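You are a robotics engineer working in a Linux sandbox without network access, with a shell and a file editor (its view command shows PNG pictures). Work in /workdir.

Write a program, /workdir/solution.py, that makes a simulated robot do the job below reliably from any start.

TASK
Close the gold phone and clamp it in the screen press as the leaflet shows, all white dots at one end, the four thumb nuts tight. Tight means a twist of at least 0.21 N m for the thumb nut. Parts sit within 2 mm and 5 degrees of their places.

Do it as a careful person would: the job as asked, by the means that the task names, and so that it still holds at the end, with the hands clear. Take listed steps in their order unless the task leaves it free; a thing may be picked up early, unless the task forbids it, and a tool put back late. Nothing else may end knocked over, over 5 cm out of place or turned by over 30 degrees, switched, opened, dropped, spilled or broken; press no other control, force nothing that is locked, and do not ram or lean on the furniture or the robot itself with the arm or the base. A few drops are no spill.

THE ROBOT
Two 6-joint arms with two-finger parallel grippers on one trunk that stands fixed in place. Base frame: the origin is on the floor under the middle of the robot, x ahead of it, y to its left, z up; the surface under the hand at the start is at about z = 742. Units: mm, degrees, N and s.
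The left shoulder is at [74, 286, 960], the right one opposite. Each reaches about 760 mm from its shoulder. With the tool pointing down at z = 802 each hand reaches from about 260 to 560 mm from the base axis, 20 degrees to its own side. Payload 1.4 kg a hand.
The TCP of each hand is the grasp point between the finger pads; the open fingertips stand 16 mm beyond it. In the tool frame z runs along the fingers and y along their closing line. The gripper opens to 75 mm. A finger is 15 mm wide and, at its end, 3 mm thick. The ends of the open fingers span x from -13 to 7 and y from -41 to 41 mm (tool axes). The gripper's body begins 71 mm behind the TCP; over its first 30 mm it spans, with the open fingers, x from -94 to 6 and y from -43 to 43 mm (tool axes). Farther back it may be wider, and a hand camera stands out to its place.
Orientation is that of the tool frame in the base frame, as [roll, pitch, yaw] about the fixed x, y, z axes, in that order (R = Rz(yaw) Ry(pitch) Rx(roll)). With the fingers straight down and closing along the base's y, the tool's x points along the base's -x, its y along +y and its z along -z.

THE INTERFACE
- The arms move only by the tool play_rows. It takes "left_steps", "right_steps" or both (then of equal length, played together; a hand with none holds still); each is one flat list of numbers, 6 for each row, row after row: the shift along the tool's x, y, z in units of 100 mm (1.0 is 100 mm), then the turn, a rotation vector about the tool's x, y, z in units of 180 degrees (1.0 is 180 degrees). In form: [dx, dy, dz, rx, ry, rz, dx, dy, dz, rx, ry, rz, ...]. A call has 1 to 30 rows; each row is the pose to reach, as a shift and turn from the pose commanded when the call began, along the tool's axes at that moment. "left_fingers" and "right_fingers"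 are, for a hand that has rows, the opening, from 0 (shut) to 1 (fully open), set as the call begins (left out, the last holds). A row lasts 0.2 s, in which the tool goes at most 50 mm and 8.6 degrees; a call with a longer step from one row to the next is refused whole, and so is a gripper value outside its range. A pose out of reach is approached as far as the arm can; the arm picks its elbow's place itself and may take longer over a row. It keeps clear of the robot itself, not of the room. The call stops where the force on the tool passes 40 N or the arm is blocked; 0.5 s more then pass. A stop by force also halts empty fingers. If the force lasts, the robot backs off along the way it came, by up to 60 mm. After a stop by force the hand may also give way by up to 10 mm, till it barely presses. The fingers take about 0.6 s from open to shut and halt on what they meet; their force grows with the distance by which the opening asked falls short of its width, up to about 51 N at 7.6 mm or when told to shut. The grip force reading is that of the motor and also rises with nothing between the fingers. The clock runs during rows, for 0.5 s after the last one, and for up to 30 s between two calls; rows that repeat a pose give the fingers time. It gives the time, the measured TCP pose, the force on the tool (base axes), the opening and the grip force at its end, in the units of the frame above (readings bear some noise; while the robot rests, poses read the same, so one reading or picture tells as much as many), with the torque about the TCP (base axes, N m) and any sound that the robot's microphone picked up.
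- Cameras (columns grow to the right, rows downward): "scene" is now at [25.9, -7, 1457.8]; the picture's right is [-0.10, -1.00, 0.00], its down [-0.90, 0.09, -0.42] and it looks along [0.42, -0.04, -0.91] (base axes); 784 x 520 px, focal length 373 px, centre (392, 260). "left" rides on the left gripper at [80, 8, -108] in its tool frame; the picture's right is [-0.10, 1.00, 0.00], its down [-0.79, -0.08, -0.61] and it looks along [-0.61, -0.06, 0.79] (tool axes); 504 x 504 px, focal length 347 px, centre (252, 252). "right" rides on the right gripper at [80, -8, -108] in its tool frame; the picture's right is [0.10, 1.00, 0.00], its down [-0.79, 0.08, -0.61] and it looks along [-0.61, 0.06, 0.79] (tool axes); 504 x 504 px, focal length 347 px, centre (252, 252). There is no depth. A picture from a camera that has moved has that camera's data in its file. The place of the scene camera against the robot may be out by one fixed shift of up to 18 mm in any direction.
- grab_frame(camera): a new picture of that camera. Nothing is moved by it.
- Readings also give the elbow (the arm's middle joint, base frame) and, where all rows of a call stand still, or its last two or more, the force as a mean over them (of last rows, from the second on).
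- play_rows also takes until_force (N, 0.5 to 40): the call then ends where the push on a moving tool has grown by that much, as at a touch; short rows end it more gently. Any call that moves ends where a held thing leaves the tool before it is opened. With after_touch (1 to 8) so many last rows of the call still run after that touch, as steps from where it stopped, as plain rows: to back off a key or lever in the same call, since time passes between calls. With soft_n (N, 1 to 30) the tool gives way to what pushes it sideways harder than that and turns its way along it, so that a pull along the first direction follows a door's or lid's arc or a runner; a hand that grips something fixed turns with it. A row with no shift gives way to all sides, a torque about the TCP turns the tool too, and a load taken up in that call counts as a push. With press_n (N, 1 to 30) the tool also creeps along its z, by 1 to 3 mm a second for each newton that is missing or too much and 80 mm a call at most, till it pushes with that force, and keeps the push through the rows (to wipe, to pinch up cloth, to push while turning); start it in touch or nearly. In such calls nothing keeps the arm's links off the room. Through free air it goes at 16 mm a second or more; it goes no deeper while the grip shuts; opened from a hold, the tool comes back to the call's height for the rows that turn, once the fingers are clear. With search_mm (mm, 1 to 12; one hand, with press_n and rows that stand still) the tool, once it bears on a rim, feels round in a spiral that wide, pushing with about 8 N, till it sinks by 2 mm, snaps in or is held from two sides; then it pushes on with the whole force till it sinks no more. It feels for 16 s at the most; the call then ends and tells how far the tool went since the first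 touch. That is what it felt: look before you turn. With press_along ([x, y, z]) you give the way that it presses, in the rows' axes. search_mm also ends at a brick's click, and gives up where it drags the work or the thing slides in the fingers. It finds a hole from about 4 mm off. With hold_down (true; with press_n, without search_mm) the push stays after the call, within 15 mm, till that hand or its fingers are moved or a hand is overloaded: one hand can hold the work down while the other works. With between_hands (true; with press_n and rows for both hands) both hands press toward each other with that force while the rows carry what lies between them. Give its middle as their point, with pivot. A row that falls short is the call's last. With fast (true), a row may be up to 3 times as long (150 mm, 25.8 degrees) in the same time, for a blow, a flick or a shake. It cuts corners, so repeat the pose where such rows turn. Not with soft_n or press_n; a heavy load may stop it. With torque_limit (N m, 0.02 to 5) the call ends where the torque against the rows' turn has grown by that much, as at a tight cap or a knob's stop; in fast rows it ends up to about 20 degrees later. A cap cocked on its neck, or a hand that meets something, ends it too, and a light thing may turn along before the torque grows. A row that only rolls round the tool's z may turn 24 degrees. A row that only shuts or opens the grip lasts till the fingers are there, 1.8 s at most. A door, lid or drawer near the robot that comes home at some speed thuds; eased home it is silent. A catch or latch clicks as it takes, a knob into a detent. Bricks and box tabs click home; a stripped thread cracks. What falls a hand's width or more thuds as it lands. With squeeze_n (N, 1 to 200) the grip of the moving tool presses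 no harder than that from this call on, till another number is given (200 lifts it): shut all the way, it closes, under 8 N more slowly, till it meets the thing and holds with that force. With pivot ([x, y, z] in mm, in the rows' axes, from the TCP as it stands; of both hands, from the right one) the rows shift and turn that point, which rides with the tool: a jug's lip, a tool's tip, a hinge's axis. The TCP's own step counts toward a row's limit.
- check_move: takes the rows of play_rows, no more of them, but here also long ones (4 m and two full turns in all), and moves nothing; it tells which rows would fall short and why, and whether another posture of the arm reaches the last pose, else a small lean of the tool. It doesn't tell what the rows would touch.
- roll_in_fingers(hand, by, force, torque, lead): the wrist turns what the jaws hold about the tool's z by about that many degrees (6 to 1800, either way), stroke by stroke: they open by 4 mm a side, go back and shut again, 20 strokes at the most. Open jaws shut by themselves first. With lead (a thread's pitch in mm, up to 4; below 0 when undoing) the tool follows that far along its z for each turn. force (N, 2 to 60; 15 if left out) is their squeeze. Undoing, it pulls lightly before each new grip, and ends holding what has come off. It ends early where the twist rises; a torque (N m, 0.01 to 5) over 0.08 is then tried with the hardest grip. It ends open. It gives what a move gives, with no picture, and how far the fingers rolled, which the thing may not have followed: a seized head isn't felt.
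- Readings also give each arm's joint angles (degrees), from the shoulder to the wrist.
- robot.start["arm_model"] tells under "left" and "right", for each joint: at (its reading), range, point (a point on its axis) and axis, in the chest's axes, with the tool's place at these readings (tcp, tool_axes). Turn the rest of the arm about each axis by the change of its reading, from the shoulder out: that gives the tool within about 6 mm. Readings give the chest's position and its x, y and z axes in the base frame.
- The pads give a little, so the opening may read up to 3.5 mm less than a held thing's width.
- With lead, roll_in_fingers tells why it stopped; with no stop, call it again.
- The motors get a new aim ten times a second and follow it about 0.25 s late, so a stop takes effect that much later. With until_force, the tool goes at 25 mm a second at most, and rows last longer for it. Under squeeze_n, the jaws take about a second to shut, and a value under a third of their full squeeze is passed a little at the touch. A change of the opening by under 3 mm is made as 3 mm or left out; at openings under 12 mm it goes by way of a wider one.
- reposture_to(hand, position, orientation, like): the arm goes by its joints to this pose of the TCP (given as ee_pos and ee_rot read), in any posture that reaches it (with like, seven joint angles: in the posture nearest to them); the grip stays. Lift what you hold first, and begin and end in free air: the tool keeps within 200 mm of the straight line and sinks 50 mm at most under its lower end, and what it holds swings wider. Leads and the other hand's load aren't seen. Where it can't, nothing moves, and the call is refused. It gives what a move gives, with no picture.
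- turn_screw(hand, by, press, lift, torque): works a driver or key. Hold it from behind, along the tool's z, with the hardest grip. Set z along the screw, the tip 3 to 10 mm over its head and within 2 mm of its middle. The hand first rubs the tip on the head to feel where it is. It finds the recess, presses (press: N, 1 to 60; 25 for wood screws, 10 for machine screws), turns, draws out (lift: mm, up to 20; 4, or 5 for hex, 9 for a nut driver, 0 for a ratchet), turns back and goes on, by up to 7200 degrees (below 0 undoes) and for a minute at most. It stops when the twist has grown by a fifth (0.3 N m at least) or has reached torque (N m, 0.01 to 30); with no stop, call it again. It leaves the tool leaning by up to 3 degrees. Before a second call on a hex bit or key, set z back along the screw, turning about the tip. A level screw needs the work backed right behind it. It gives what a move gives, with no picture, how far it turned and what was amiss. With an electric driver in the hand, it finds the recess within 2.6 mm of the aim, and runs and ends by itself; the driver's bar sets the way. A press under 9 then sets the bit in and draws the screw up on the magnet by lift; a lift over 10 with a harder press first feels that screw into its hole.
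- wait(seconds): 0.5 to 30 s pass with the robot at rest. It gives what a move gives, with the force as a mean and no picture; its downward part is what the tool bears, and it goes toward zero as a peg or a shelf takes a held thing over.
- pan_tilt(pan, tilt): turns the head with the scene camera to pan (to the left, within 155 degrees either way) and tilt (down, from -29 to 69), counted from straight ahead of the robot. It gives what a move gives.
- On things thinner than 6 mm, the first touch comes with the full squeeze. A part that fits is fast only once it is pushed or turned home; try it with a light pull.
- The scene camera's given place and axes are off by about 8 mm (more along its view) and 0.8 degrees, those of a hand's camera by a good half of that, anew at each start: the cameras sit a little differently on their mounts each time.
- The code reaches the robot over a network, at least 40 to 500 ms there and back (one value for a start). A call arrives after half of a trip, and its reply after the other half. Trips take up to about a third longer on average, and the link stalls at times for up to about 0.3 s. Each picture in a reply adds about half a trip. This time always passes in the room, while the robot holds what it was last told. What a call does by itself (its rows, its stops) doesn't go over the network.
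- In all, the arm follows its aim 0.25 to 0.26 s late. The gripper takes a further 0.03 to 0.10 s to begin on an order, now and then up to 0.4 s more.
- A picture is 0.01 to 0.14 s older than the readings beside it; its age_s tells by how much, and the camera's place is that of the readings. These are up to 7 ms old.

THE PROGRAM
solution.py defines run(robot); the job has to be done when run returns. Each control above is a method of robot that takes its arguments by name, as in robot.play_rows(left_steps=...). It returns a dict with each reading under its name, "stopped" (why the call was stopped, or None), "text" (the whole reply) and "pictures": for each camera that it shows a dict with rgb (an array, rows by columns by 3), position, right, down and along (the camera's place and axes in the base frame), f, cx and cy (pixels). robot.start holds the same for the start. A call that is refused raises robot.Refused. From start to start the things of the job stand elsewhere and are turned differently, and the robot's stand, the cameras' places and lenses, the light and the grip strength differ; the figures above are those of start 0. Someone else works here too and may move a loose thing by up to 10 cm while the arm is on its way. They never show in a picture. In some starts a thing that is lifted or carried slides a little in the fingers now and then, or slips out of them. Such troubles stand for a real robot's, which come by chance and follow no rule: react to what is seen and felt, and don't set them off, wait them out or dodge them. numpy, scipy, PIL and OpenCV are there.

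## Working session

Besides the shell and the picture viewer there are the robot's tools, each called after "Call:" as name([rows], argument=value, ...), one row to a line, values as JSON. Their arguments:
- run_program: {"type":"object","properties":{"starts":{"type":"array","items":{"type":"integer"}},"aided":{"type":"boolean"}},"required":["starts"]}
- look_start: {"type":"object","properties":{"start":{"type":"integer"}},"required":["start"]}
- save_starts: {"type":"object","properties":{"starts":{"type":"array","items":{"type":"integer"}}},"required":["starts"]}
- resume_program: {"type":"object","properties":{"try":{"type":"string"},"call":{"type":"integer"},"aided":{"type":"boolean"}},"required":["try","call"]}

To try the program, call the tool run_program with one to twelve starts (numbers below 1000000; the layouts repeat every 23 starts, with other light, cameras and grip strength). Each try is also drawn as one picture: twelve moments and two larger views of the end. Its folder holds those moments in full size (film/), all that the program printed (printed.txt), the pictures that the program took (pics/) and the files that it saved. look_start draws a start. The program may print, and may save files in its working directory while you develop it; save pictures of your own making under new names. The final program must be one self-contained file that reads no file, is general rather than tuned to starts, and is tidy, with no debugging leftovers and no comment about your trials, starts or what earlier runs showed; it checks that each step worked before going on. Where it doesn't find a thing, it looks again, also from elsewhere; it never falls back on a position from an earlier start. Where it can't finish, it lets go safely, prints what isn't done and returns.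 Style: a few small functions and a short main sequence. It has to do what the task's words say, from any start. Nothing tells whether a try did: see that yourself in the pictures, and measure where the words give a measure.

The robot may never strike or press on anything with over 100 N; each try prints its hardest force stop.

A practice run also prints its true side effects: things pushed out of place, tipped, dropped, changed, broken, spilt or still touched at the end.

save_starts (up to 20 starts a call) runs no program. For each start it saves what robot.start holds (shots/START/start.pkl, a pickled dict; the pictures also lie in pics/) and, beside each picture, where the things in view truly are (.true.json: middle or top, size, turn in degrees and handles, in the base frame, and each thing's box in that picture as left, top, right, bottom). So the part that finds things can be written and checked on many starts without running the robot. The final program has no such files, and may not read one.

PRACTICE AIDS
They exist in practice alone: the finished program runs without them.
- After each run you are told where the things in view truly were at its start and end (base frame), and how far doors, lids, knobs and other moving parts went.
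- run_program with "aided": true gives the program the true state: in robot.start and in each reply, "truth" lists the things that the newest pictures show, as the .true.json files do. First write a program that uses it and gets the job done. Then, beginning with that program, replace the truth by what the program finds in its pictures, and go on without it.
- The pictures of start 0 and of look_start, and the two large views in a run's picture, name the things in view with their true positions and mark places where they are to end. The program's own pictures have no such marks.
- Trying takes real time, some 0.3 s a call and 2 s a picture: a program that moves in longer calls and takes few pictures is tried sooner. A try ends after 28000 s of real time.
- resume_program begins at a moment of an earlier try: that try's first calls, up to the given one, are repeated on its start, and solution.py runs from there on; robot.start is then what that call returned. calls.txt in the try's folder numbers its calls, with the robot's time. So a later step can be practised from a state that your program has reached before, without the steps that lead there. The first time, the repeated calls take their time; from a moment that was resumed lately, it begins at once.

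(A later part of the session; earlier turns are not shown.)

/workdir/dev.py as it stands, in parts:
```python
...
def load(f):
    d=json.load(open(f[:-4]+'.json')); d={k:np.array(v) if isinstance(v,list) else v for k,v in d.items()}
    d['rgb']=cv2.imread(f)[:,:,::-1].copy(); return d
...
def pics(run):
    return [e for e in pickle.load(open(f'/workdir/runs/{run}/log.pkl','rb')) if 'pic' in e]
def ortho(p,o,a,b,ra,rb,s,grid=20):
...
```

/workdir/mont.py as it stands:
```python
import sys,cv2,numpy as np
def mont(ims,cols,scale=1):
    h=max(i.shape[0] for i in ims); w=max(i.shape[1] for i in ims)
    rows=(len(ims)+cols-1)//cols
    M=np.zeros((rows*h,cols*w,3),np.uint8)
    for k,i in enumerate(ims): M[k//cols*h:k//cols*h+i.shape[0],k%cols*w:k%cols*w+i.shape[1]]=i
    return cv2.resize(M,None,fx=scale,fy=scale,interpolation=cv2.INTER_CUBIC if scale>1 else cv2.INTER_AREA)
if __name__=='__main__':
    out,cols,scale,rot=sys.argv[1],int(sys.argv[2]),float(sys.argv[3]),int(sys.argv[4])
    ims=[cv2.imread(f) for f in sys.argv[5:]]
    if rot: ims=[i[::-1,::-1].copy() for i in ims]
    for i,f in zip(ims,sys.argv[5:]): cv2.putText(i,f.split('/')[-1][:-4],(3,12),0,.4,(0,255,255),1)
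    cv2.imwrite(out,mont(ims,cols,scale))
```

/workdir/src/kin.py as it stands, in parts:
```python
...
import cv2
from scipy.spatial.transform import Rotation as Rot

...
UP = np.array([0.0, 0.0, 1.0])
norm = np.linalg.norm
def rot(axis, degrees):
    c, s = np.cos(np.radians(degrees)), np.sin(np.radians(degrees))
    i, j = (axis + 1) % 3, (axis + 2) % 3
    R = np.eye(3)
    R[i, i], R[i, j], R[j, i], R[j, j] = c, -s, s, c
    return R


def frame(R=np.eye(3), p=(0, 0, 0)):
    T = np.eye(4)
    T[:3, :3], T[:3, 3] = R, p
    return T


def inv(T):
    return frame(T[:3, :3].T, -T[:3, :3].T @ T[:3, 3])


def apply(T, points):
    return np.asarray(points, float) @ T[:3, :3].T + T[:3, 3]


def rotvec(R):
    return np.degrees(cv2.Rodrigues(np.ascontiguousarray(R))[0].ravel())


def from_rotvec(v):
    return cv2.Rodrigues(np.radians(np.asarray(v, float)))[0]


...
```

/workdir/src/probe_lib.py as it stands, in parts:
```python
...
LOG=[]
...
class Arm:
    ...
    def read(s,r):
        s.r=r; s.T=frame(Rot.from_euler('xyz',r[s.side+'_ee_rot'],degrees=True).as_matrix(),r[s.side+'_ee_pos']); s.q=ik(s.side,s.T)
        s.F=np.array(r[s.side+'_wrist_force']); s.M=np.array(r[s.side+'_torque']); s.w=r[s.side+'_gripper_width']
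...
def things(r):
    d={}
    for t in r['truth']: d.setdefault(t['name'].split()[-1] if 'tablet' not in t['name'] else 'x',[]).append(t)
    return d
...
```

View /workdir/pics/a.png

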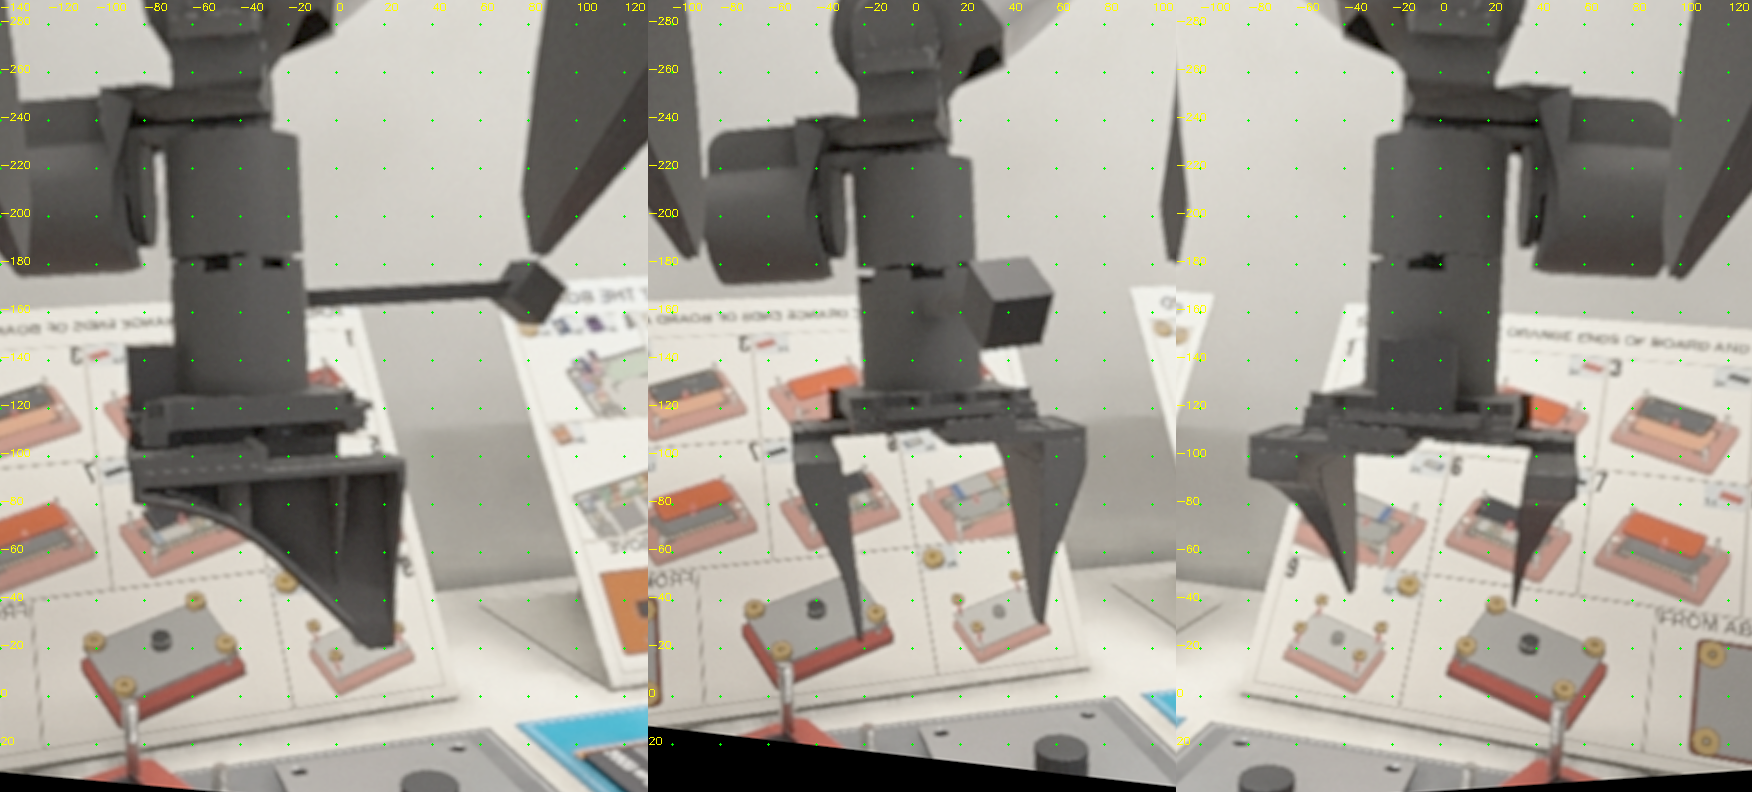

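```bash
cd /workdir
python3 - <<'E'
from dev import *
al=np.array([-.609,-.0595,.791]); rt=np.array([-.0975,.9952,0]); al/=norm(al); rt-=al*(al@rt); rt/=norm(rt); Rc=np.stack([rt,np.cross(al,rt),al],1)
def tri(obs,sg):
    A=[];b=[]
    for w,(u,v) in obs:
        d=Rc@np.array([(u-252)/346.6,(v-252)/346.6,1]); d/=norm(d); M=np.eye(3)-np.outer(d,d); A.append(M); b.append(-M@np.array([0,sg*w/2,0]))
    x,res,_,_=np.linalg.lstsq(np.vstack(A),np.hstack(b),rcond=None); return x+[80,8,-108],res
W=[75,55.9,37,18,0]
print('tip+',tri(zip(W,[(352.6,193.9),(328.1,196.1),(304.6,198.1),(280.6,200.4),(256.9,202.6)]),1))
print('tip-',tri(zip(W,[(158.1,210.9),(180.9,209.1),(203.9,206.9),(227.6,205),(252.6,202.6)]),-1))
print('knee+',tri(zip(W,[(390.6,232.9),(362.1,235.6),(332.4,236.9),(305.1,240.9),(275.4,244.1)]),1))
print('knee-',tri(zip(W,[(126.6,254.4),(150.6,253.1),(178.9,249.1),(205.6,248.1),(234.4,246.9)]),-1))
print('sh-',tri(zip(W,[(13.6,358.6),(48.9,356.9),(83.9,355.9),(119.9,354.9),(159.9,351.9)]),-1))
print('cor-',tri(zip(W[1:],[(32.9,386.6),(71.6,383.9),(110.9,381.6),(153.4,378)]),-1))
print('rack',tri(zip(W,[(268.9,386.9),(226.1,389.9)]),1),tri([(75,(268.9,386.9)),(0,(102.6,396.1))],1))
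P=pics('006_start0'); f=[e for e in P if e['tag']=='fingers']
g=lambda e,x,y:cv2.resize((255*(e['pic']['rgb'][y:y+90,x:x+70,::-1]/255.)**.5).astype(np.uint8),None,fx=6,fy=6,interpolation=cv2.INTER_CUBIC)
cv2.imwrite('pics/a.png',np.hstack([g(f[0],115,195),g(f[0],335,180),g(f[4],220,190)]))
E
```

```text
tip+ (array([11.37,  3.48, 13.2 ]), array([0.17]))
tip- (array([12.81,  1.24, 10.6 ]), array([0.54]))
knee+ (array([ 11.56,   9.45, -15.01]), array([0.93]))
knee- (array([ 10.99,  -5.15, -14.29]), array([1.19]))
sh- (array([ 11.31, -21.91, -55.62]), array([0.97]))
cor- (array([ 12.88, -20.92, -64.27]), array([0.36]))
rack (array([  9.5 , -32.64, -65.73]), array([0.01])) (array([ 10.25, -32.61, -66.12]), array([0.]))
```

View /workdir/pics/a.png

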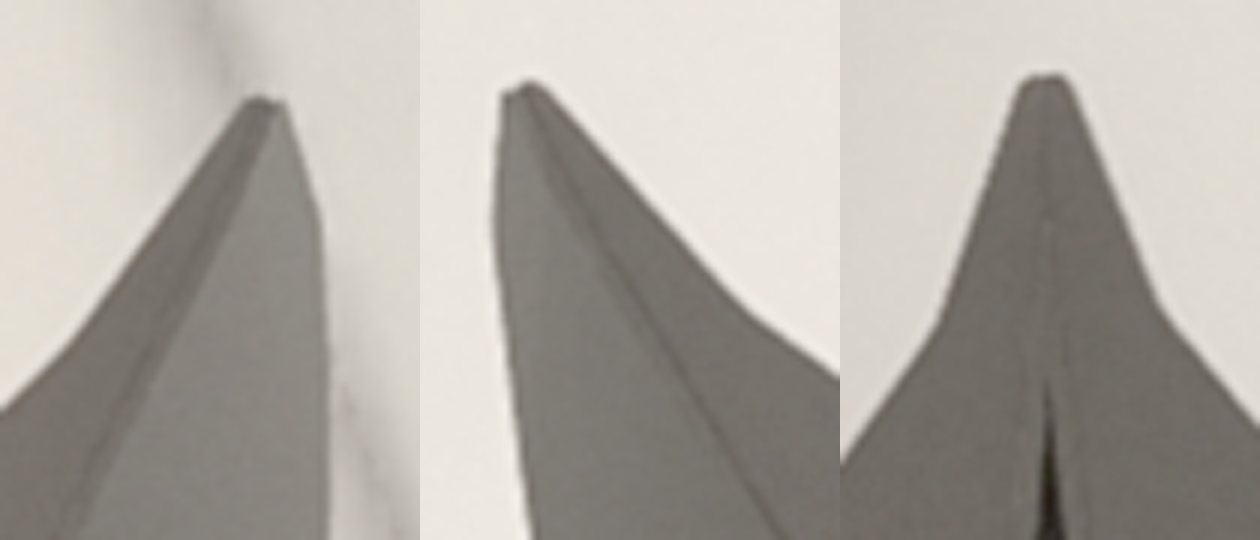

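```bash
cd /workdir; sed -i 's/^from scipy.spatial.transform import Rotation as Rot/from scipy.ndimage import gaussian_filter1d, maximum_filter1d\nfrom scipy.spatial import ConvexHull\nfrom scipy.spatial.transform import Rotation as Rot/' src/kin.py
cat > src/shapes.py <<'E'


# ---------------------------------------------------------------- shapes

class Solid:
    """A convex body of one colour; its upright faces are darker by `shade`."""

    def __init__(self, corners, colour, shade=0.65, trust=1.0):
        self.corners, self.trust = np.array(corners, float), trust
        hull = ConvexHull(self.corners)
        self.planes, face = np.unique(hull.equations.round(6) + 0.0, axis=0, return_inverse=True)
        face = face.ravel()
        self.colours = np.outer(shade + (1 - shade) * np.abs(self.planes[:, 2]), colour)
        self.edges = [(*self.corners[np.delete(hull.simplices[i], k)], self.planes[face[i], :3], self.planes[face[j], :3])
                      for i, near in enumerate(hull.neighbors) for k, j in enumerate(near) if face[i] < face[j]]


class Shape:
    """Solids with sample points along their edges."""

    def __init__(self, solids, spacing=2.5):
        self.solids, rows = solids, []
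        for solid in solids:
            for a, b, one, other in solid.edges:
                length = norm(b - a)
                flat = np.ptp(solid.corners[:, 2]) < 0.25
                if length < 0.3 or not solid.trust or (flat and max(one[2], other[2]) < 0.9):
                    continue
                count = max(1, round(length / spacing))
                weight = solid.trust * min(1, length / spacing)
                rows += [[*(a + (b - a) * (k + 0.5) / count), *((b - a) / length), *one, *other, weight]
                         for k in range(count)]
        self.samples = np.array(rows).reshape(-1, 13)


def prism(outline, low, high, colour, **look):
    return Solid([(x, y, z) for x, y in outline for z in (low, high)], colour, **look)


def box(x0, x1, y0, y1):
    return np.array([(x0, y0), (x1, y0), (x1, y1), (x0, y1)], float)


def disc(x, y, radius, sides=12):
    a = np.arange(sides) * 2 * np.pi / sides
    return np.stack([x + radius * np.cos(a), y + radius * np.sin(a)], 1)


def rounded(length, width, radius):
    a = np.radians([90 * corner + 30 * k for corner in range(4) for k in range(4)])
    middle = np.repeat([(1, 1), (-1, 1), (-1, -1), (1, -1)], 4, 0) * (np.array([length, width]) / 2 - radius)
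    return middle + radius * np.stack([np.cos(a), np.sin(a)], 1)


def corner_guides(x, y, half_x, half_y, leg, thick, low, high, colour):
    legs = [box(half_x, half_x + thick, half_y - leg, half_y + thick), box(half_x - leg, half_x, half_y, half_y + thick)]
    return [prism(one * (sx, sy) + (x, y), low, high, colour, shade=0.9) for sx in (1, -1) for sy in (1, -1) for one in legs]
E
cat > src/track.py <<'E'


# ---------------------------------------------------------------- matching shapes to a picture

CHANNELS = np.array([[0.3, 0.5, 0.2], [1.0, -1.0, 0.0], [0.5, 0.5, -1.0]], np.float32)


class Thing:
    def __init__(self, kind, shape, pose):
        self.kind, self.shape, self.pose = kind, shape, pose
        self.match = self.seen = 0.0


class View:
    """A picture, in brightness and two colour differences, and the pose of its camera."""

    def __init__(self, picture, pose):
        self.rgb, self.pose = picture["rgb"].astype(np.float32), pose
        self.f, self.centre = picture["f"], np.array([picture["cx"], picture["cy"]]) - 0.5
        self.size = np.array(self.rgb.shape[1::-1])
        self.balance(np.ones(3))

    def balance(self, gain):
        image = (self.rgb * np.float32(gain)) @ CHANNELS.T
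        self.levels = {step: cv2.GaussianBlur(image, (0, 0), blur) for step, blur in ((1, 0.6), (2, 1.6), (4, 3.4))}

    def project(self, points):
        local = apply(inv(self.pose), points)
        return local[..., :2] / np.maximum(local[..., 2:], 1e-3) * self.f + self.centre, local[..., 2]

    def inside(self, pixels, border=0):
        return ((pixels > border) & (pixels < self.size - 1 - border)).all(-1)

    def sample(self, pixels, image):
        pixels = np.clip(pixels, -1e4, 1e4).astype(np.float32)
        return cv2.remap(image, pixels[..., 0], pixels[..., 1], cv2.INTER_LINEAR, borderMode=cv2.BORDER_REPLICATE)

    def cast(self, things, pixels):
        """Colour, depth and index of the thing that each pixel should show."""
        flat = pixels.reshape(-1, 2)
        u, v = flat[:, 0].copy(), flat[:, 1].copy()
        rays = np.c_[(flat - self.centre) / self.f, np.ones(len(flat))]
        colour, depth, owner = np.full((len(flat), 3), 150.0), np.full(len(flat), np.inf), np.full(len(flat), -1)
        for index, thing in enumerate(things):
            eye = inv(thing.pose) @ self.pose
            back = inv(eye)
            for solid in thing.shape.solids:
                corners = apply(back, solid.corners)
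                if corners[:, 2].max() < 1:
                    continue
                at = corners[:, :2] / np.maximum(corners[:, 2:], 1e-3) * self.f + self.centre
                low, high = (at.min(0), at.max(0)) if corners[:, 2].min() > 1 else ((-1e9, -1e9), (1e9, 1e9))
                near = np.flatnonzero((u >= low[0]) & (u <= high[0]) & (v >= low[1]) & (v <= high[1]))
                if not len(near):
                    continue
                slope = rays[near] @ (solid.planes[:, :3] @ eye[:3, :3]).T + 1e-12
                reach = -(solid.planes @ eye[:, 3]) / slope
                entry = np.where(slope < 0, reach, -np.inf)
                first = entry.max(1)
                hit = (first < np.where(slope > 0, reach, np.inf).min(1)) & (first > 0) & (first < depth[near])
                near = near[hit]
                colour[near], depth[near], owner[near] = solid.colours[entry[hit].argmax(1)], first[hit], index
        shape = pixels.shape[:-1]
        return colour.reshape(*shape, 3), depth.reshape(shape), owner.reshape(shape)


class Edges:
    """The edge points that a view should show, and how well the picture matches across each."""

    def __init__(self, view, things, wanted, step, reach):
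        self.step, self.offsets = step, np.arange(-2 * reach, 2 * reach + 1) * step / 2
        self.gather(view, things, wanted)
        if len(self.owner):
            self.expect(view, things, wanted)
        if len(self.owner):
            self.compare(view, reach)

    def keep(self, mask):
        for name in ("points", "owner", "weight", "pixels", "depth", "normal", "pull"):
            setattr(self, name, getattr(self, name)[mask])

    def gather(self, view, things, wanted):
        rows = []
        for thing in wanted:
            s = thing.shape.samples
            sight = apply(inv(thing.pose), view.pose[:3, 3]) - s[:, :3]
            one, other = (sight * s[:, 6:9]).sum(1) > 0, (sight * s[:, 9:12]).sum(1) > 0
            s = s[(one != other) | (one & ((s[:, 6:9] * s[:, 9:12]).sum(1) < 0.5))][::self.step]
            rows.append(np.c_[apply(thing.pose, s[:, :3]), s[:, 3:6] @ thing.pose[:3, :3].T, s[:, 12],
                              np.full(len(s), things.index(thing))])
        rows = np.vstack(rows)
        self.points, self.weight, self.owner = rows[:, :3], rows[:, 6], rows[:, 7].astype(int)
        self.pixels, self.depth = view.project(self.points)
        along = view.project(self.points + 0.1 * rows[:, 3:6])[0] - self.pixels
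        self.weight = self.weight * np.minimum(1, norm(along, axis=1) * 10 * np.abs(self.depth) / view.f)
        self.normal = along[:, ::-1] * (1, -1) / (norm(along, axis=1)[:, None] + 1e-9)
        outward = ((self.pixels - view.centre) * self.normal).sum(1)
        self.pull = np.c_[self.normal * view.f, -outward] / np.maximum(self.depth, 1)[:, None] @ view.pose[:3, :3].T
        self.keep(view.inside(self.pixels, 3 * self.step) & (self.depth > 20))
        self.keep(view.cast(things, self.pixels)[1] > self.depth - 0.3)

    def expect(self, view, things, wanted):
        across = np.arange(-9.5, 10) * self.step / 2
        colour, _, owner = view.cast(things, self.pixels[:, None] + across[:, None] * self.normal[:, None])
        slope = np.diff(colour @ CHANNELS.T, axis=1)
        masks = [index for index, thing in enumerate(things) if thing.kind == "robot" and thing not in wanted]
        good = (norm(slope[:, 9], axis=1) > 12) & ~np.isin(owner, masks).any(1)
        self.keep(good)
        self.weight = self.weight * np.minimum(1, norm(slope[good, 9], axis=1) / 70) ** 2
        self.pattern = gaussian_filter1d(slope[good], 2.2, axis=1, mode="constant")[:, 3:-3]

    def compare(self, view, reach):
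        across = np.arange(-2 * reach - 6.5, 2 * reach + 7) * self.step / 2
        line = self.pixels[:, None] + across[:, None] * self.normal[:, None]
        along = (self.normal[:, ::-1] * (1, -1))[:, None] * self.step
        slope = np.diff(sum(view.sample(line + k * along, view.levels[self.step]) for k in (-1.3, 0, 1.3)) / 3, axis=1)
        window = np.exp(-0.5 * (np.arange(-6, 7) / 4.0) ** 2)
        slide = np.lib.stride_tricks.sliding_window_view
        cross = np.einsum("nsck,nkc->ns", slide(slope, 13, axis=1), self.pattern * window[:, None])
        own = ((self.pattern ** 2).sum(2) @ window)[:, None]
        self.score = cross / np.sqrt(own * (slide((slope ** 2).sum(2), 13, axis=1) @ window + 0.06 * own + 4))

    def rough(self, jacobian, sigma):
        """The change, within a few sigma, that lays the most edges on good matches."""
        rng = np.random.default_rng(0)
        pick = rng.permutation(len(self.owner))[:350]
        mean, spread = np.zeros(len(sigma)), np.eye(len(sigma))
        for width in (9, 7, 5, 3, 1):
            table = np.pad(maximum_filter1d(np.clip(self.score[pick], 0, 1) ** 3, width, axis=1), ((0, 0), (1, 1)))
            tries = rng.multivariate_normal(mean, spread, 1500)
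            tries[0] = mean
            cell = ((tries * sigma) @ jacobian[pick].T - self.offsets[0]) * 2 / self.step + 1.5
            gain = table[np.arange(len(pick)), np.clip(cell, 0, table.shape[1] - 1).astype(int)] @ self.weight[pick]
            best = tries[np.argsort(0.004 * (tries ** 2).sum(1) - gain / self.weight[pick].sum())[:40]]
            mean, spread = best[:3].mean(0), np.cov(best.T) + 1e-5 * np.eye(len(sigma))
        return best[0] * sigma

    def nearest(self, expected, width):
        """Offset and quality of the best match near the expected offset of each edge."""
        s, rows = self.score, np.arange(len(self.score))
        peak = (s[:, 1:-1] >= s[:, :-2]) & (s[:, 1:-1] > s[:, 2:])
        value = np.clip(s[:, 1:-1], 0, 1) ** 2 * peak / (1 + ((self.offsets[1:-1] - expected[:, None]) / width) ** 2)
        k = value.argmax(1) + 1
        a, b, c = s[rows, k - 1], s[rows, k], s[rows, k + 1]
        shift = np.clip(0.5 * (a - c) / np.minimum(a - 2 * b + c, -1e-9), -0.5, 0.5)
        return self.offsets[k] + shift * self.step / 2, np.clip((b - 0.4) / 0.35, 0, 1) * peak[rows, k - 1]


def nudged(pose, change, pivot):
    R = from_rotvec(change[3:])
    return frame(R, pivot + change[:3] - R @ pivot) @ pose


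def align(view, things, wanted, groups, schedule):
    """Moves each group (members, pivot, six sigmas) as one body till the edges of `wanted` fit the picture."""
    total = np.zeros(6 * len(groups))
    sigma = np.concatenate([np.array(group[2], float) for group in groups])
    pivots = [np.array(group[1], float) for group in groups]
    for thing in wanted:
        thing.match = thing.seen = 0.0
    for step, reach, rough in schedule:
        edges = Edges(view, things, wanted, step, reach)
        if len(edges.owner) < 6:
            return None
        blocks = []
        for (members, _, _), pivot in zip(groups, pivots):
            sign = np.array([(thing in members) - (view in members) for thing in things])[edges.owner, None]
            blocks.append(sign * np.c_[edges.pull, np.radians(np.cross(edges.points - pivot, edges.pull))])
        J, change = np.hstack(blocks), np.zeros(len(sigma))
        if rough:
            change[:6] = edges.rough(blocks[0], sigma[:6])
        for width in np.array([2.0, 1.4, 1.0, 0.7, 0.7]) * step:
            offset, quality = edges.nearest(J @ change, 1.5 * width)
            weight = edges.weight * quality / (1 + ((offset - J @ change) / width) ** 2) ** 2 / step ** 2
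            info = J.T @ (J * weight[:, None]) + np.diag(sigma ** -2)
            change = np.linalg.solve(info, J.T @ (weight * offset) - total / sigma ** 2)
        total += change
        for (members, _, _), pivot, part in zip(groups, pivots, change.reshape(-1, 6)):
            for member in members:
                member.pose = nudged(member.pose, part, pivot)
            pivot += part[:3]
    good = quality * (np.abs(offset - J @ change) < 1.2 * step)
    for thing in wanted:
        mine = edges.weight * (edges.owner == things.index(thing))
        thing.seen, thing.match = mine.sum(), mine @ good / (mine.sum() + 1e-9)
    view.last = edges, offset - J @ change, quality  #DEV
    return np.linalg.inv(info)


WIDE = ((4, 16, True), (2, 6, True), (1, 4, False), (1, 3, False))
NEAR = ((2, 9, True), (1, 4, False), (1, 3, False))
FINE = ((1, 5, False), (1, 3, False))
E
cat > geo.py <<'E'
from dev import *
exec(open('/workdir/src/shapes.py').read()); exec(open('/workdir/src/track.py').read())
DARK,WHITE,STEEL=(35,35,35),(225,225,220),(170,170,170)
def base(g):
    return [prism(rounded(180,122,g['r']),0,g['h'],(165,55,50)),prism(disc(g['dx'],0,g['dr']),g['h'],g['h']+.2,WHITE),
      *corner_guides(0,0,g['gx'],g['gy'],g['leg'],g['t'],g['h'],g['gh'],DARK),
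      *[prism(disc(sx*g['sx'],sy*g['sy'],g['sr']),a,b,c,shade=.8,trust=t) for sx in(1,-1) for sy in (1,-1) for a,b,c,t in((g['h'],36,(140,90,85),0),(36,g['sh'],STEEL,.6))]]
def pad(g): return [prism(rounded(g['l'],g['w'],g['r']),0,g['h'],(235,95,45),shade=.75)]
def plate(g):
    return [prism(box(-84,84,-56,56),0,g['h'],(190,190,195),shade=.55),prism(disc(0,0,g['kr']),g['h'],g['kh'],(50,50,50)),
      *[prism(disc(sx*g['sx'],sy*g['sy'],g['sr']),g['h'],g['h']+.1,(50,50,50)) for sx in(1,-1) for sy in (1,-1)]]
def mat(g): return [prism(box(-g['l'],g['l'],-g['w'],g['w']),-2,0,(105,105,105),shade=.8)]
def table(g): return [prism(box(-205,440,-310,295),-30,-2,(215,212,200),trust=0)]
def phone(g):
    o,i=rounded(g['l'],g['w'],g['r']),rounded(g['l']-2*g['t'],g['w']-2*g['t'],g['r']-g['t'])
    return [prism(i,0,g['f'],(85,85,87),trust=0),*[prism([o[k-1],o[k],i[k],i[k-1]],g['z0'],g['h'],(175,150,100),shade=.8) for k in range(16)],
      prism(disc(g['dx'],g['dy'],g['dr']),g['f'],g['f']+.2,WHITE),
      *corner_guides(g['bx'],g['by'],g['bl'],g['bw'],g['leg'],g['rt'],g['f'],g['rh'],(25,25,25)),
      *corner_guides(g['ax'],g['ay'],g['al'],g['aw'],g['leg2'],g['rt'],g['f'],g['rh'],(25,25,25))]
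def screen(g):
    return [prism(rounded(g['l'],g['w'],g['r']),0,g['h'],(42,42,42),shade=.9),prism(disc(g['dx'],g['dy'],g['dr']),g['h'],g['h']+.1,WHITE),
      prism(box(g['ex']-g['et'],g['ex']+g['et'],-g['ew'],g['ew']),g['h'],g['h']+.1,(120,120,120))]
def battery(g):
    h=g['h']
    return [prism(box(-g['l'],g['l'],-g['w'],g['w']),0,h,(175,175,178)),prism(box(g['b0'],g['b1'],-g['bw'],g['bw']),h,h+.1,(60,120,205)),prism(box(-g['l'],g['o'],-g['w'],g['w']),h,h+.1,(205,135,55))]
def board(g):
    h=g['h']
    return [prism(box(-g['l'],g['l'],-g['w'],g['w']),0,h,(35,85,50)),prism(box(g['c0'],g['c1'],-g['cw'],g['cw']),h,g['ch'],(140,140,138)),prism(box(g['o0'],g['o1'],g['ow0'],g['ow1']),h,g['oh'],(200,110,45))]
def nut(g): return [prism(disc(0,0,g['r']),g['z0'],g['h'],(170,130,55),shade=.6),prism(disc(0,0,g['hr']),g['h'],g['h']+.1,(30,22,10))]
def fingers(g,w):
    tip=[(g['x0'],0,16),(g['x0'],g['t0'],16),(g['x1'],0,g['z1']),(g['x1'],g['t0'],g['z1'])]
    knee=[(g['x2'],0,g['z2']),(g['x2'],g['t2'],g['z2']),(g['x3'],g['y3'],-11),(g['x3'],7,-11)]
    root=[(g['x4'],3,-61),(g['x4'],g['t4'],-61),(g['x4'],g['t4'],g['z4']),(-70,g['y5'],-45),(-70,24,-45),(-70,3,-61)]
    return [Solid((np.array(c)+(0,w/2,0))*(1,s,1),(45,45,45),shade=1) for c in (tip+knee,knee+root) for s in (1,-1)]
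def body(g): return [prism(box(-94,9,-90,90),-100,-55,(45,45,45),trust=0)]
G=dict(base=dict(r=8,h=16,dx=-81,dr=6,gx=62.7,gy=29.7,leg=13,t=3,gh=26,sx=74,sy=46,sr=4,sh=55),pad=dict(l=124,w=58,r=7,h=5),
 plate=dict(h=6,kr=12,kh=28,sx=74,sy=46,sr=5),mat=dict(l=180,w=280),table={},body={},
 phone=dict(l=124,w=58,r=7,t=2.5,f=1.5,z0=0,h=7,dx=-54,dy=21,dr=3,bx=-41,by=-5,bl=15.5,bw=18.5,leg=7,leg2=9,rt=1.2,rh=3,ax=19,ay=0,al=34.5,aw=17.5),
 screen=dict(l=124,w=58,r=7,h=3,dx=-55,dy=18,dr=3,ex=-55,et=1,ew=6),battery=dict(l=34,w=17,h=4,b0=21,b1=31,bw=15.5,o=-29),
 board=dict(l=15,w=18,h=1.6,c0=-12,c1=6,cw=15,ch=4,o0=8,o1=14,ow0=-7,ow1=7,oh=3.5),nut=dict(r=14,z0=5,h=15,hr=4),
 fingers=dict(x0=7,t0=2,x1=-5,z1=16,x2=6.5,z2=-11,t2=7.3,x3=-25,y3=.8,x4=6.5,t4=24,z4=-52,y5=3))
import os
if os.path.exists('/workdir/G.json'):
    for k,v in json.load(open('/workdir/G.json')).items(): G[k].update(v)
SP=dict(mat=10,base=3,plate=3,board=1.5,nut=1.5,battery=2)
def shape(k): return Shape(globals()[k](G[k]),SP.get(k,2.5))
def cam(p): 
    M=np.stack([p['right'],p['down'],p['along']],1); U,_,V=np.linalg.svd(M); return frame(U@V,p['position'])
def draw(view,things,scale=2,crop=None):
    im=cv2.resize(view.rgb[:,:,::-1].astype(np.uint8),None,fx=scale,fy=scale,interpolation=cv2.INTER_CUBIC)
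    E=Edges(view,things,[t for t in things if t.kind!='robot' or getattr(t,'show',0)],1,3)
    if len(E.owner):
      off,q=E.nearest(np.zeros(len(E.owner)),1)
      for p,o,qq in zip((E.pixels+.5)*scale,off,q):
        cv2.circle(im,(int(p[0]),int(p[1])),0 if scale<3 else 1,(0,255,0) if abs(o)<1.2 and qq>.5 else (255,0,255),-1)
    if crop: im=im[int(crop[2]*scale):int(crop[3]*scale),int(crop[0]*scale):int(crop[1]*scale)].copy()
    return im
def world(truth):
    W=[]
    for t in truth:
        k=t['name'].split()[-1]
        if 'tablet' in t['name'] or k not in G: continue
        W.append(Thing(k,shape(k),frame(rot(2,t['yaw']),[*t['centre'][:2],t['foot_top_z'][0]])))
    return W
E
cat > t1.py <<'E'
from geo import *
import time
P=pics('005_start0'); W=world(pickle.load(open('runs/005_start0/log.pkl','rb'))[0]['start']['truth'])
m=frame(rot(2,45))@frame(p=(319,-283,742)); W+=[Thing('mat',shape('mat'),m),Thing('table',shape('table'),m)]
ims=[]
for k in (0,1,3,10,24,30):
    e=P[k]; v=View(e['pic'],cam(e['pic'])); t=time.time()
    H=[Thing('robot',Shape(fingers(G['fingers'],e['w'])),e['T']),Thing('robot',shape('body'),e['T'])] if k else []
    if k:
        align(v,H,H[:1],[(H,e['T'][:3,3],[5,5,5,.3,.3,.3])],WIDE); print('fingers',H[0].match,(inv(e['T'])@H[0].pose)[:3,3]); H[0].show=1
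    align(v,W+H,W,[([v]+H,v.pose[:3,3],[10,10,10,3,3,3])],WIDE)
    D=v.pose@inv(cam(e['pic'])); print(k,time.time()-t,v.pose[:3,3]-e['pic']['position'],rotvec(D[:3,:3]),[(t.kind,round(float(t.match),2)) for t in W if t.seen>5])
    ims.append(draw(v,W+H,1.6,(50,450,0,330) if k else (220,620,150,480)))
cv2.imwrite('pics/a.png',mont(ims,3))
E
python3 t1.py
```

```text
0 0.30074071884155273 [ -4.45 -13.01 -14.3 ] [-0.37 -0.23 -0.31] [('base', 0.86), ('pad', 0.53), ('phone', 0.56), ('board', 0.06), ('battery', 0.29), ('screen', 0.96), ('pad', 1.0), ('plate', 0.99), ('nut', 0.97), ('nut', 0.24), ('nut', 0.0), ('nut', 0.99), ('mat', 0.08)]
fingers 0.5668690823189572 [2.98 1.95 1.56]
1 0.1170189380645752 [-1.26  5.55  1.14] [-1.83  0.23 -4.85] [('base', 0.49), ('plate', 0.78), ('mat', 0.0)]
fingers 0.5032357910077196 [2.5  2.28 1.82]
3 0.16016602516174316 [ 3.58  7.18 -1.22] [-0.28 -0.24 -4.83] [('base', 0.81), ('phone', 0.4), ('screen', 0.0), ('plate', 0.0), ('mat', 0.0)]
fingers 0.8775892437208916 [ 4.2   2.14 -0.04]
10 0.2267155647277832 [8.28 1.83 3.02] [ 2.66 -1.21 -4.73] [('base', 0.68), ('phone', 0.53), ('board', 0.56), ('battery', 0.9), ('screen', 0.63), ('pad', 0.69), ('nut', 0.86), ('mat', 0.25)]
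fingers 0.7333721312103091 [-3.29 -1.58 -0.8 ]
24 0.2125852108001709 [ 0.69 -9.14 -3.09] [-2.7   3.33  2.61] [('base', 0.46), ('phone', 0.64), ('screen', 0.33), ('mat', 0.23)]
fingers 0.6528874453962695 [-4.09 -1.52 -0.17]
30 0.19787979125976562 [ 1.33 -4.67  3.64] [-0.78  4.38  2.89] [('phone', 0.62), ('board', 0.7), ('battery', 0.7), ('screen', 0.43), ('pad', 0.53), ('nut', 0.92), ('nut', 0.99), ('nut', 0.65), ('mat', 0.17)]
```

View /workdir/pics/a.png

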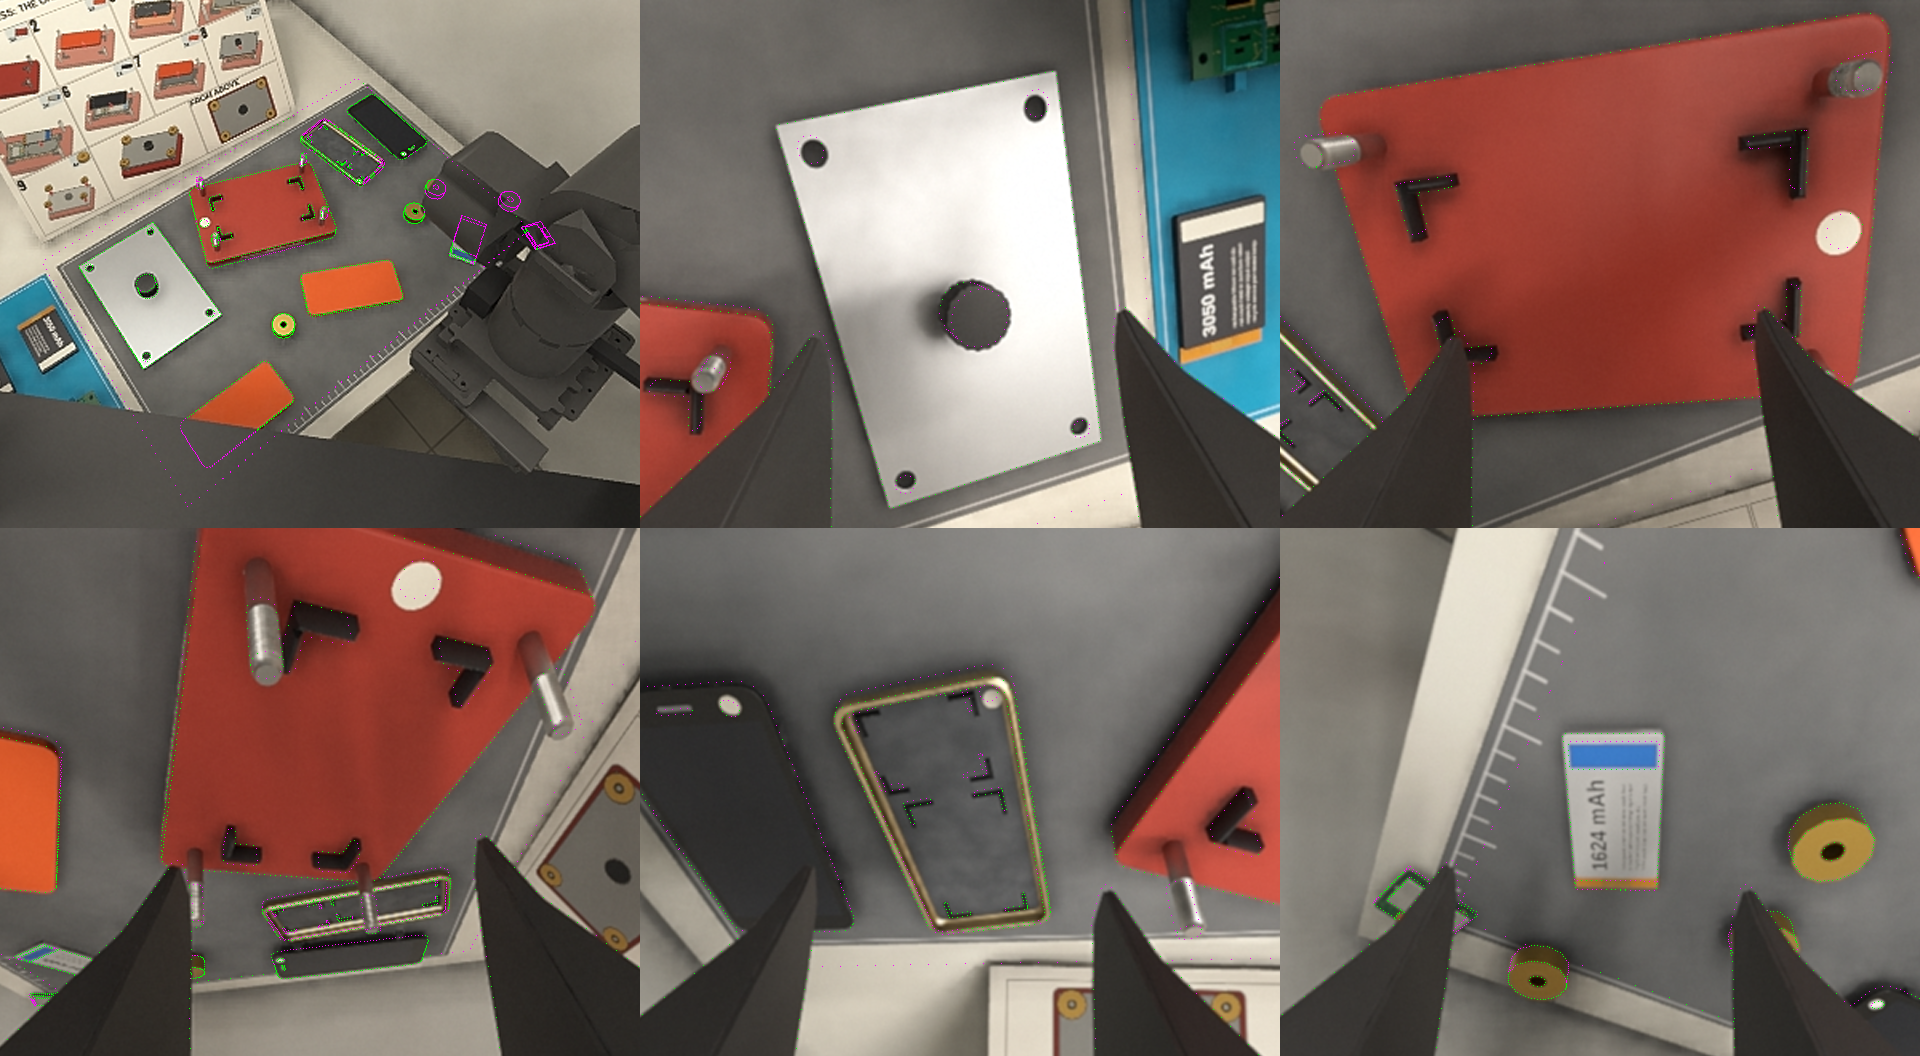

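```bash
cd /workdir; cat > ba.py <<'E'
from geo import *
import geo,copy
from scipy.spatial import cKDTree
def dsamples(build,g,names,sh):
    S0=sh.samples[:,:3]; base=build(g); idx=[]
    A=[];B=[];I=[]
    for si,s in enumerate(base):
        for a,b,_,_ in s.edges:
            A.append(a);B.append(b);I.append((si,norm(s.corners-a,axis=1).argmin(),norm(s.corners-b,axis=1).argmin()))
    A=np.array(A);B=np.array(B);D=B-A
    for p in S0:
        t=np.clip(((p-A)*D).sum(1)/(D*D).sum(1),0,1); k=norm(A+t[:,None]*D-p,axis=1).argmin(); idx.append((*I[k],t[k]))
    out=[]
    for n in names:
        g2=dict(g); g2[n]+=.01; s2=build(g2)
        out.append([((s2[si].corners[a]-base[si].corners[a])*(1-t)+(s2[si].corners[b]-base[si].corners[b])*t)/.01 for si,a,b,t in idx])
    return np.array(out),cKDTree(S0)
def bundle(V,W,kinds,fixed,iters,lens=False):
  for it,(reach,width) in enumerate(iters):
    cols={};n=0;DS={}
    for k in kinds:
        sh=shape(k)
        for t in W:
            if t.kind==k: t.shape=sh
        names=[x for x in G[k] if (k,x) not in fixed]; DS[k]=(names,*dsamples(getattr(geo,k),G[k],names,sh)); cols[k]=n; n+=len(names)
    sig=[.7]*n
    for t in W: cols[t]=n; n+=6; sig+=[3,3,1 if t.kind in('screen','board') else .001,.001,.001,1]
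    for v,H in V: cols[v]=n; n+=6; sig+=[3,3,3,1,1,1]
    cols['lens']=n; n+=4; sig+=[.05,.05,3,3] if lens else [1e-6]*4
    Hs=np.diag(np.array(sig)**-2.); b=np.zeros(n); rs=[]
    for v,H in V:
        E=Edges(v,W+H,W,1,reach); off,q=E.nearest(np.zeros(len(E.owner)),width*1.5); w=E.weight*q/(1+(off/width)**2)**2
        J=np.zeros((len(off),n)); jac=lambda c:np.c_[E.pull,np.radians(np.cross(E.points-c,E.pull))]
        J[:,cols[v]:cols[v]+6]=-jac(v.pose[:3,3])
        d=E.pixels-v.centre; J[:,-4]=(d*E.normal).sum(1); J[:,-3]=J[:,-4]*(d*d).sum(1)/v.f**2; J[:,-2:]=E.normal
        for i,t in enumerate(W):
            m=E.owner==i
            if not m.any(): continue
            J[m,cols[t]:cols[t]+6]=jac(t.pose[:3,3])[m]
            if t.kind in DS and len(DS[t.kind][0]):
                names,D,tree=DS[t.kind]; j=tree.query(apply(inv(t.pose),E.points[m]))[1]
                J[m,cols[t.kind]:cols[t.kind]+len(names)]=np.einsum('pnc,nc->np',D[:,j],E.pull[m]@t.pose[:3,:3])
        Hs+=J.T@(J*w[:,None]); b+=J.T@(w*off); rs.append(np.sqrt((w*off**2).sum()/w.sum()))
    x=np.linalg.solve(Hs,b); print(it,np.mean(rs),x[-4:].round(4).tolist())
    if lens: return
    for k in kinds:
        for j,nm in enumerate(DS[k][0]): G[k][nm]=round(G[k][nm]+x[cols[k]+j],3)
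    for t in W+[v for v,H in V]: t.pose=nudged(t.pose,x[cols[t]:cols[t]+6],t.pose[:3,3].copy())
  print(np.array(rs))
if __name__=='__main__':
    P=pics('005_start0'); W=world(pickle.load(open('runs/005_start0/log.pkl','rb'))[0]['start']['truth'])
    m=frame(rot(2,45))@frame(p=(310,-283,742)); W+=[Thing('mat',shape('mat'),m),Thing('table',shape('table'),m)]
    V=[]
    for e in P[1:]:
        v=View(e['pic'],cam(e['pic'])); T=e['T']@frame(p=[3.5,2.1,1] if e['side']=='left' else [-3.7,-1.5,-.5])
        H=[Thing('robot',Shape(fingers(G['fingers'],e['w'])),T),Thing('robot',shape('body'),T)]
        align(v,W+H,W,[([v]+H,v.pose[:3,3],[10,10,10,3,3,3])],WIDE); V.append((v,H))
    fixed={('phone','h'),('nut','h'),('plate','kh'),('base','sh'),('battery','h'),('screen','h'),('board','ch'),('phone','z0'),('pad','h')}
    K=['base','pad','plate','mat','phone','screen','battery','board','nut']
    bundle(V,W,K,fixed,[(12,8)]*3+[(8,4)]*4+[(5,2)]*4+[(4,1)]*4)
    bundle(V,W,K,fixed,[(4,2)],True)
    for k in K: print(k,{a:round(float(b),2) for a,b in G[k].items()})
    for t in W: print(t.kind,t.pose[:3,3],rotvec(t.pose[:3,:3]))
    json.dump(G,open('G.json','w')); pickle.dump(([v.pose for v,H in V],[(t.kind,t.pose) for t in W]),open('ba0.pkl','wb'))
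E
time python3 ba.py
```

```text
0 1.6371767110231565 [-0.0, 0.0, -0.0, -0.0]
1 1.0554399176156646 [-0.0, 0.0, -0.0, -0.0]
2 0.9426967207855104 [-0.0, 0.0, -0.0, -0.0]
3 0.70506471356828 [-0.0, 0.0, -0.0, -0.0]
4 0.6699072141026862 [-0.0, 0.0, -0.0, -0.0]
5 0.6612832018083744 [-0.0, 0.0, -0.0, -0.0]
6 0.6565301975321992 [-0.0, 0.0, -0.0, -0.0]
7 0.4984649033794747 [-0.0, 0.0, -0.0, -0.0]
8 0.46881961125300786 [-0.0, 0.0, -0.0, 0.0]
9 0.45369003380318834 [-0.0, 0.0, -0.0, 0.0]
10 0.44810122529134216 [-0.0, 0.0, -0.0, 0.0]
11 0.3236734825727648 [-0.0, 0.0, -0.0, 0.0]
12 0.3120912167578861 [-0.0, 0.0, -0.0, 0.0]
13 0.30812394780436514 [-0.0, 0.0, -0.0, 0.0]
14 0.305480070927733 [-0.0, 0.0, -0.0, 0.0]
[0.22 0.25 0.23 0.38 0.32 0.33 0.31 0.36 0.32 0.35 0.25 0.25 0.31 0.37 0.34 0.31 0.31 0.25 0.34 0.32 0.41 0.44 0.31 0.26 0.29 0.3  0.3  0.29 0.28 0.25 0.28 0.25]
0 0.4260520137739543 [-0.0026, 0.0004, -0.0715, -0.7365]
base {'r': 7.4, 'h': 15.07, 'dx': -79.29, 'dr': 7.44, 'gx': 63.28, 'gy': 30.04, 'leg': 16.25, 't': 3.25, 'gh': 22.98, 'sx': 72.44, 'sy': 45.14, 'sr': 4.04, 'sh': 55.0}
pad {'l': 123.67, 'w': 57.48, 'r': 6.39, 'h': 5.0}
plate {'h': 5.06, 'kr': 13.63, 'kh': 28.0, 'sx': 72.19, 'sy': 45.08, 'sr': 4.85}
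mat {'l': 174.83, 'w': 277.38}
phone {'l': 123.61, 'w': 57.09, 'r': 6.15, 't': 1.12, 'f': 1.2, 'z0': 0.0, 'h': 7.0, 'dx': -52.1, 'dy': 21.91, 'dr': 3.05, 'bx': -39.13, 'by': -3.24, 'bl': 15.59, 'bw': 18.54, 'leg': 7.03, 'leg2': 10.03, 'rt': 1.64, 'rh': 1.85, 'ax': 20.16, 'ay': -0.19, 'al': 34.6, 'aw': 17.52}
screen {'l': 123.99, 'w': 63.3, 'r': 10.73, 'h': 3.0, 'dx': -55.96, 'dy': 16.66, 'dr': 3.35, 'ex': -56.11, 'et': 0.95, 'ew': 4.48}
battery {'l': 33.32, 'w': 16.9, 'h': 4.0, 'b0': 20.79, 'b1': 29.39, 'bw': 14.91, 'o': -28.57}
board {'l': 14.33, 'w': 17.6, 'h': 2.27, 'c0': -12.93, 'c1': 5.22, 'cw': 16.35, 'ch': 4.0, 'o0': 8.26, 'o1': 13.79, 'ow0': -7.36, 'ow1': 6.85, 'oh': 2.6}
nut {'r': 14.09, 'z0': 5.05, 'h': 15.0, 'hr': 4.03}
base [466.34  72.31 742.  ] [ -0.    -0.   -66.32]
pad [199.97  59.23 742.  ] [ -0.    -0.   -45.31]
phone [592.84 -31.34 742.  ] [ 0.  -0.  53.2]
board [ 487.61 -309.34  742.17] [  0.     0.   -63.99]
battery [ 464.3  -212.16  742.  ] [  0.     0.   163.25]
screen [646.61 -94.77 748.53] [-0.   -0.   45.47]
pad [373.04 -59.67 742.  ] [ -0.    0.  108.2]
plate [331.51 197.98 742.  ] [ 0.   -0.   45.11]
nut [ 492.98 -138.89  742.  ] [-0.   -0.    5.96]
nut [ 538.72 -168.09  742.  ] [ -0.    0.  140.1]
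nut [ 532.02 -271.42  742.  ] [  -0.     -0.   -126.48]
nut [306.52  20.34 742.  ] [ 0.   -0.   98.32]
mat [422.54   8.53 742.  ] [-0.    0.01 45.16]
table [419.31  19.09 742.  ] [ 0.  0. 45.]
real	0m46.853s
user	1m11.746s
sys	0m1.201s
```

```bash
cd /workdir; cat > t2.py <<'E'
from geo import *
P=pics('005_start0'); C,Wp=pickle.load(open('ba0.pkl','rb'))
def o(k,kind,z,ra,rb,s,n=0):
    T=[p for a,p in Wp if a==kind][n]; c=C[k-1]; p=dict(P[k]['pic'],position=c[:3,3],right=c[:3,0],down=c[:3,1],along=c[:3,2])
    im=ortho(p,T[:3,3]+z*UP,T[:3,0],T[:3,1],ra,rb,s,10); return (255*(im/255.)**.6).astype(np.uint8)
ims=[o(24,'phone',1.2,(-70,70),(-40,40),4.4),o(28,'phone',7,(-70,70),(-40,40),4.4),o(25,'screen',3,(-70,70),(-40,40),4.4),o(28,'screen',3,(-70,70),(-40,40),4.4),
 np.hstack([o(32,'board',3,(-22,22),(-25,25),7),o(30,'nut',15,(-22,22),(-25,25),7)]),o(30,'battery',4,(-44,44),(-25,25),7)]
c=lambda k,x,y:(255*(cv2.resize(P[k]['pic']['rgb'][y:y+88,x:x+154,::-1],None,fx=4,fy=4,interpolation=cv2.INTER_CUBIC)/255.)**.6).astype(np.uint8)
ims+=[c(5,320,60),c(4,30,85),o(30,'mat',0,(-215,-75),(-310,-230),4.4)]
cv2.imwrite('pics/a.png',mont(ims,3))
E
python3 t2.py
```

```text
(no output)
```

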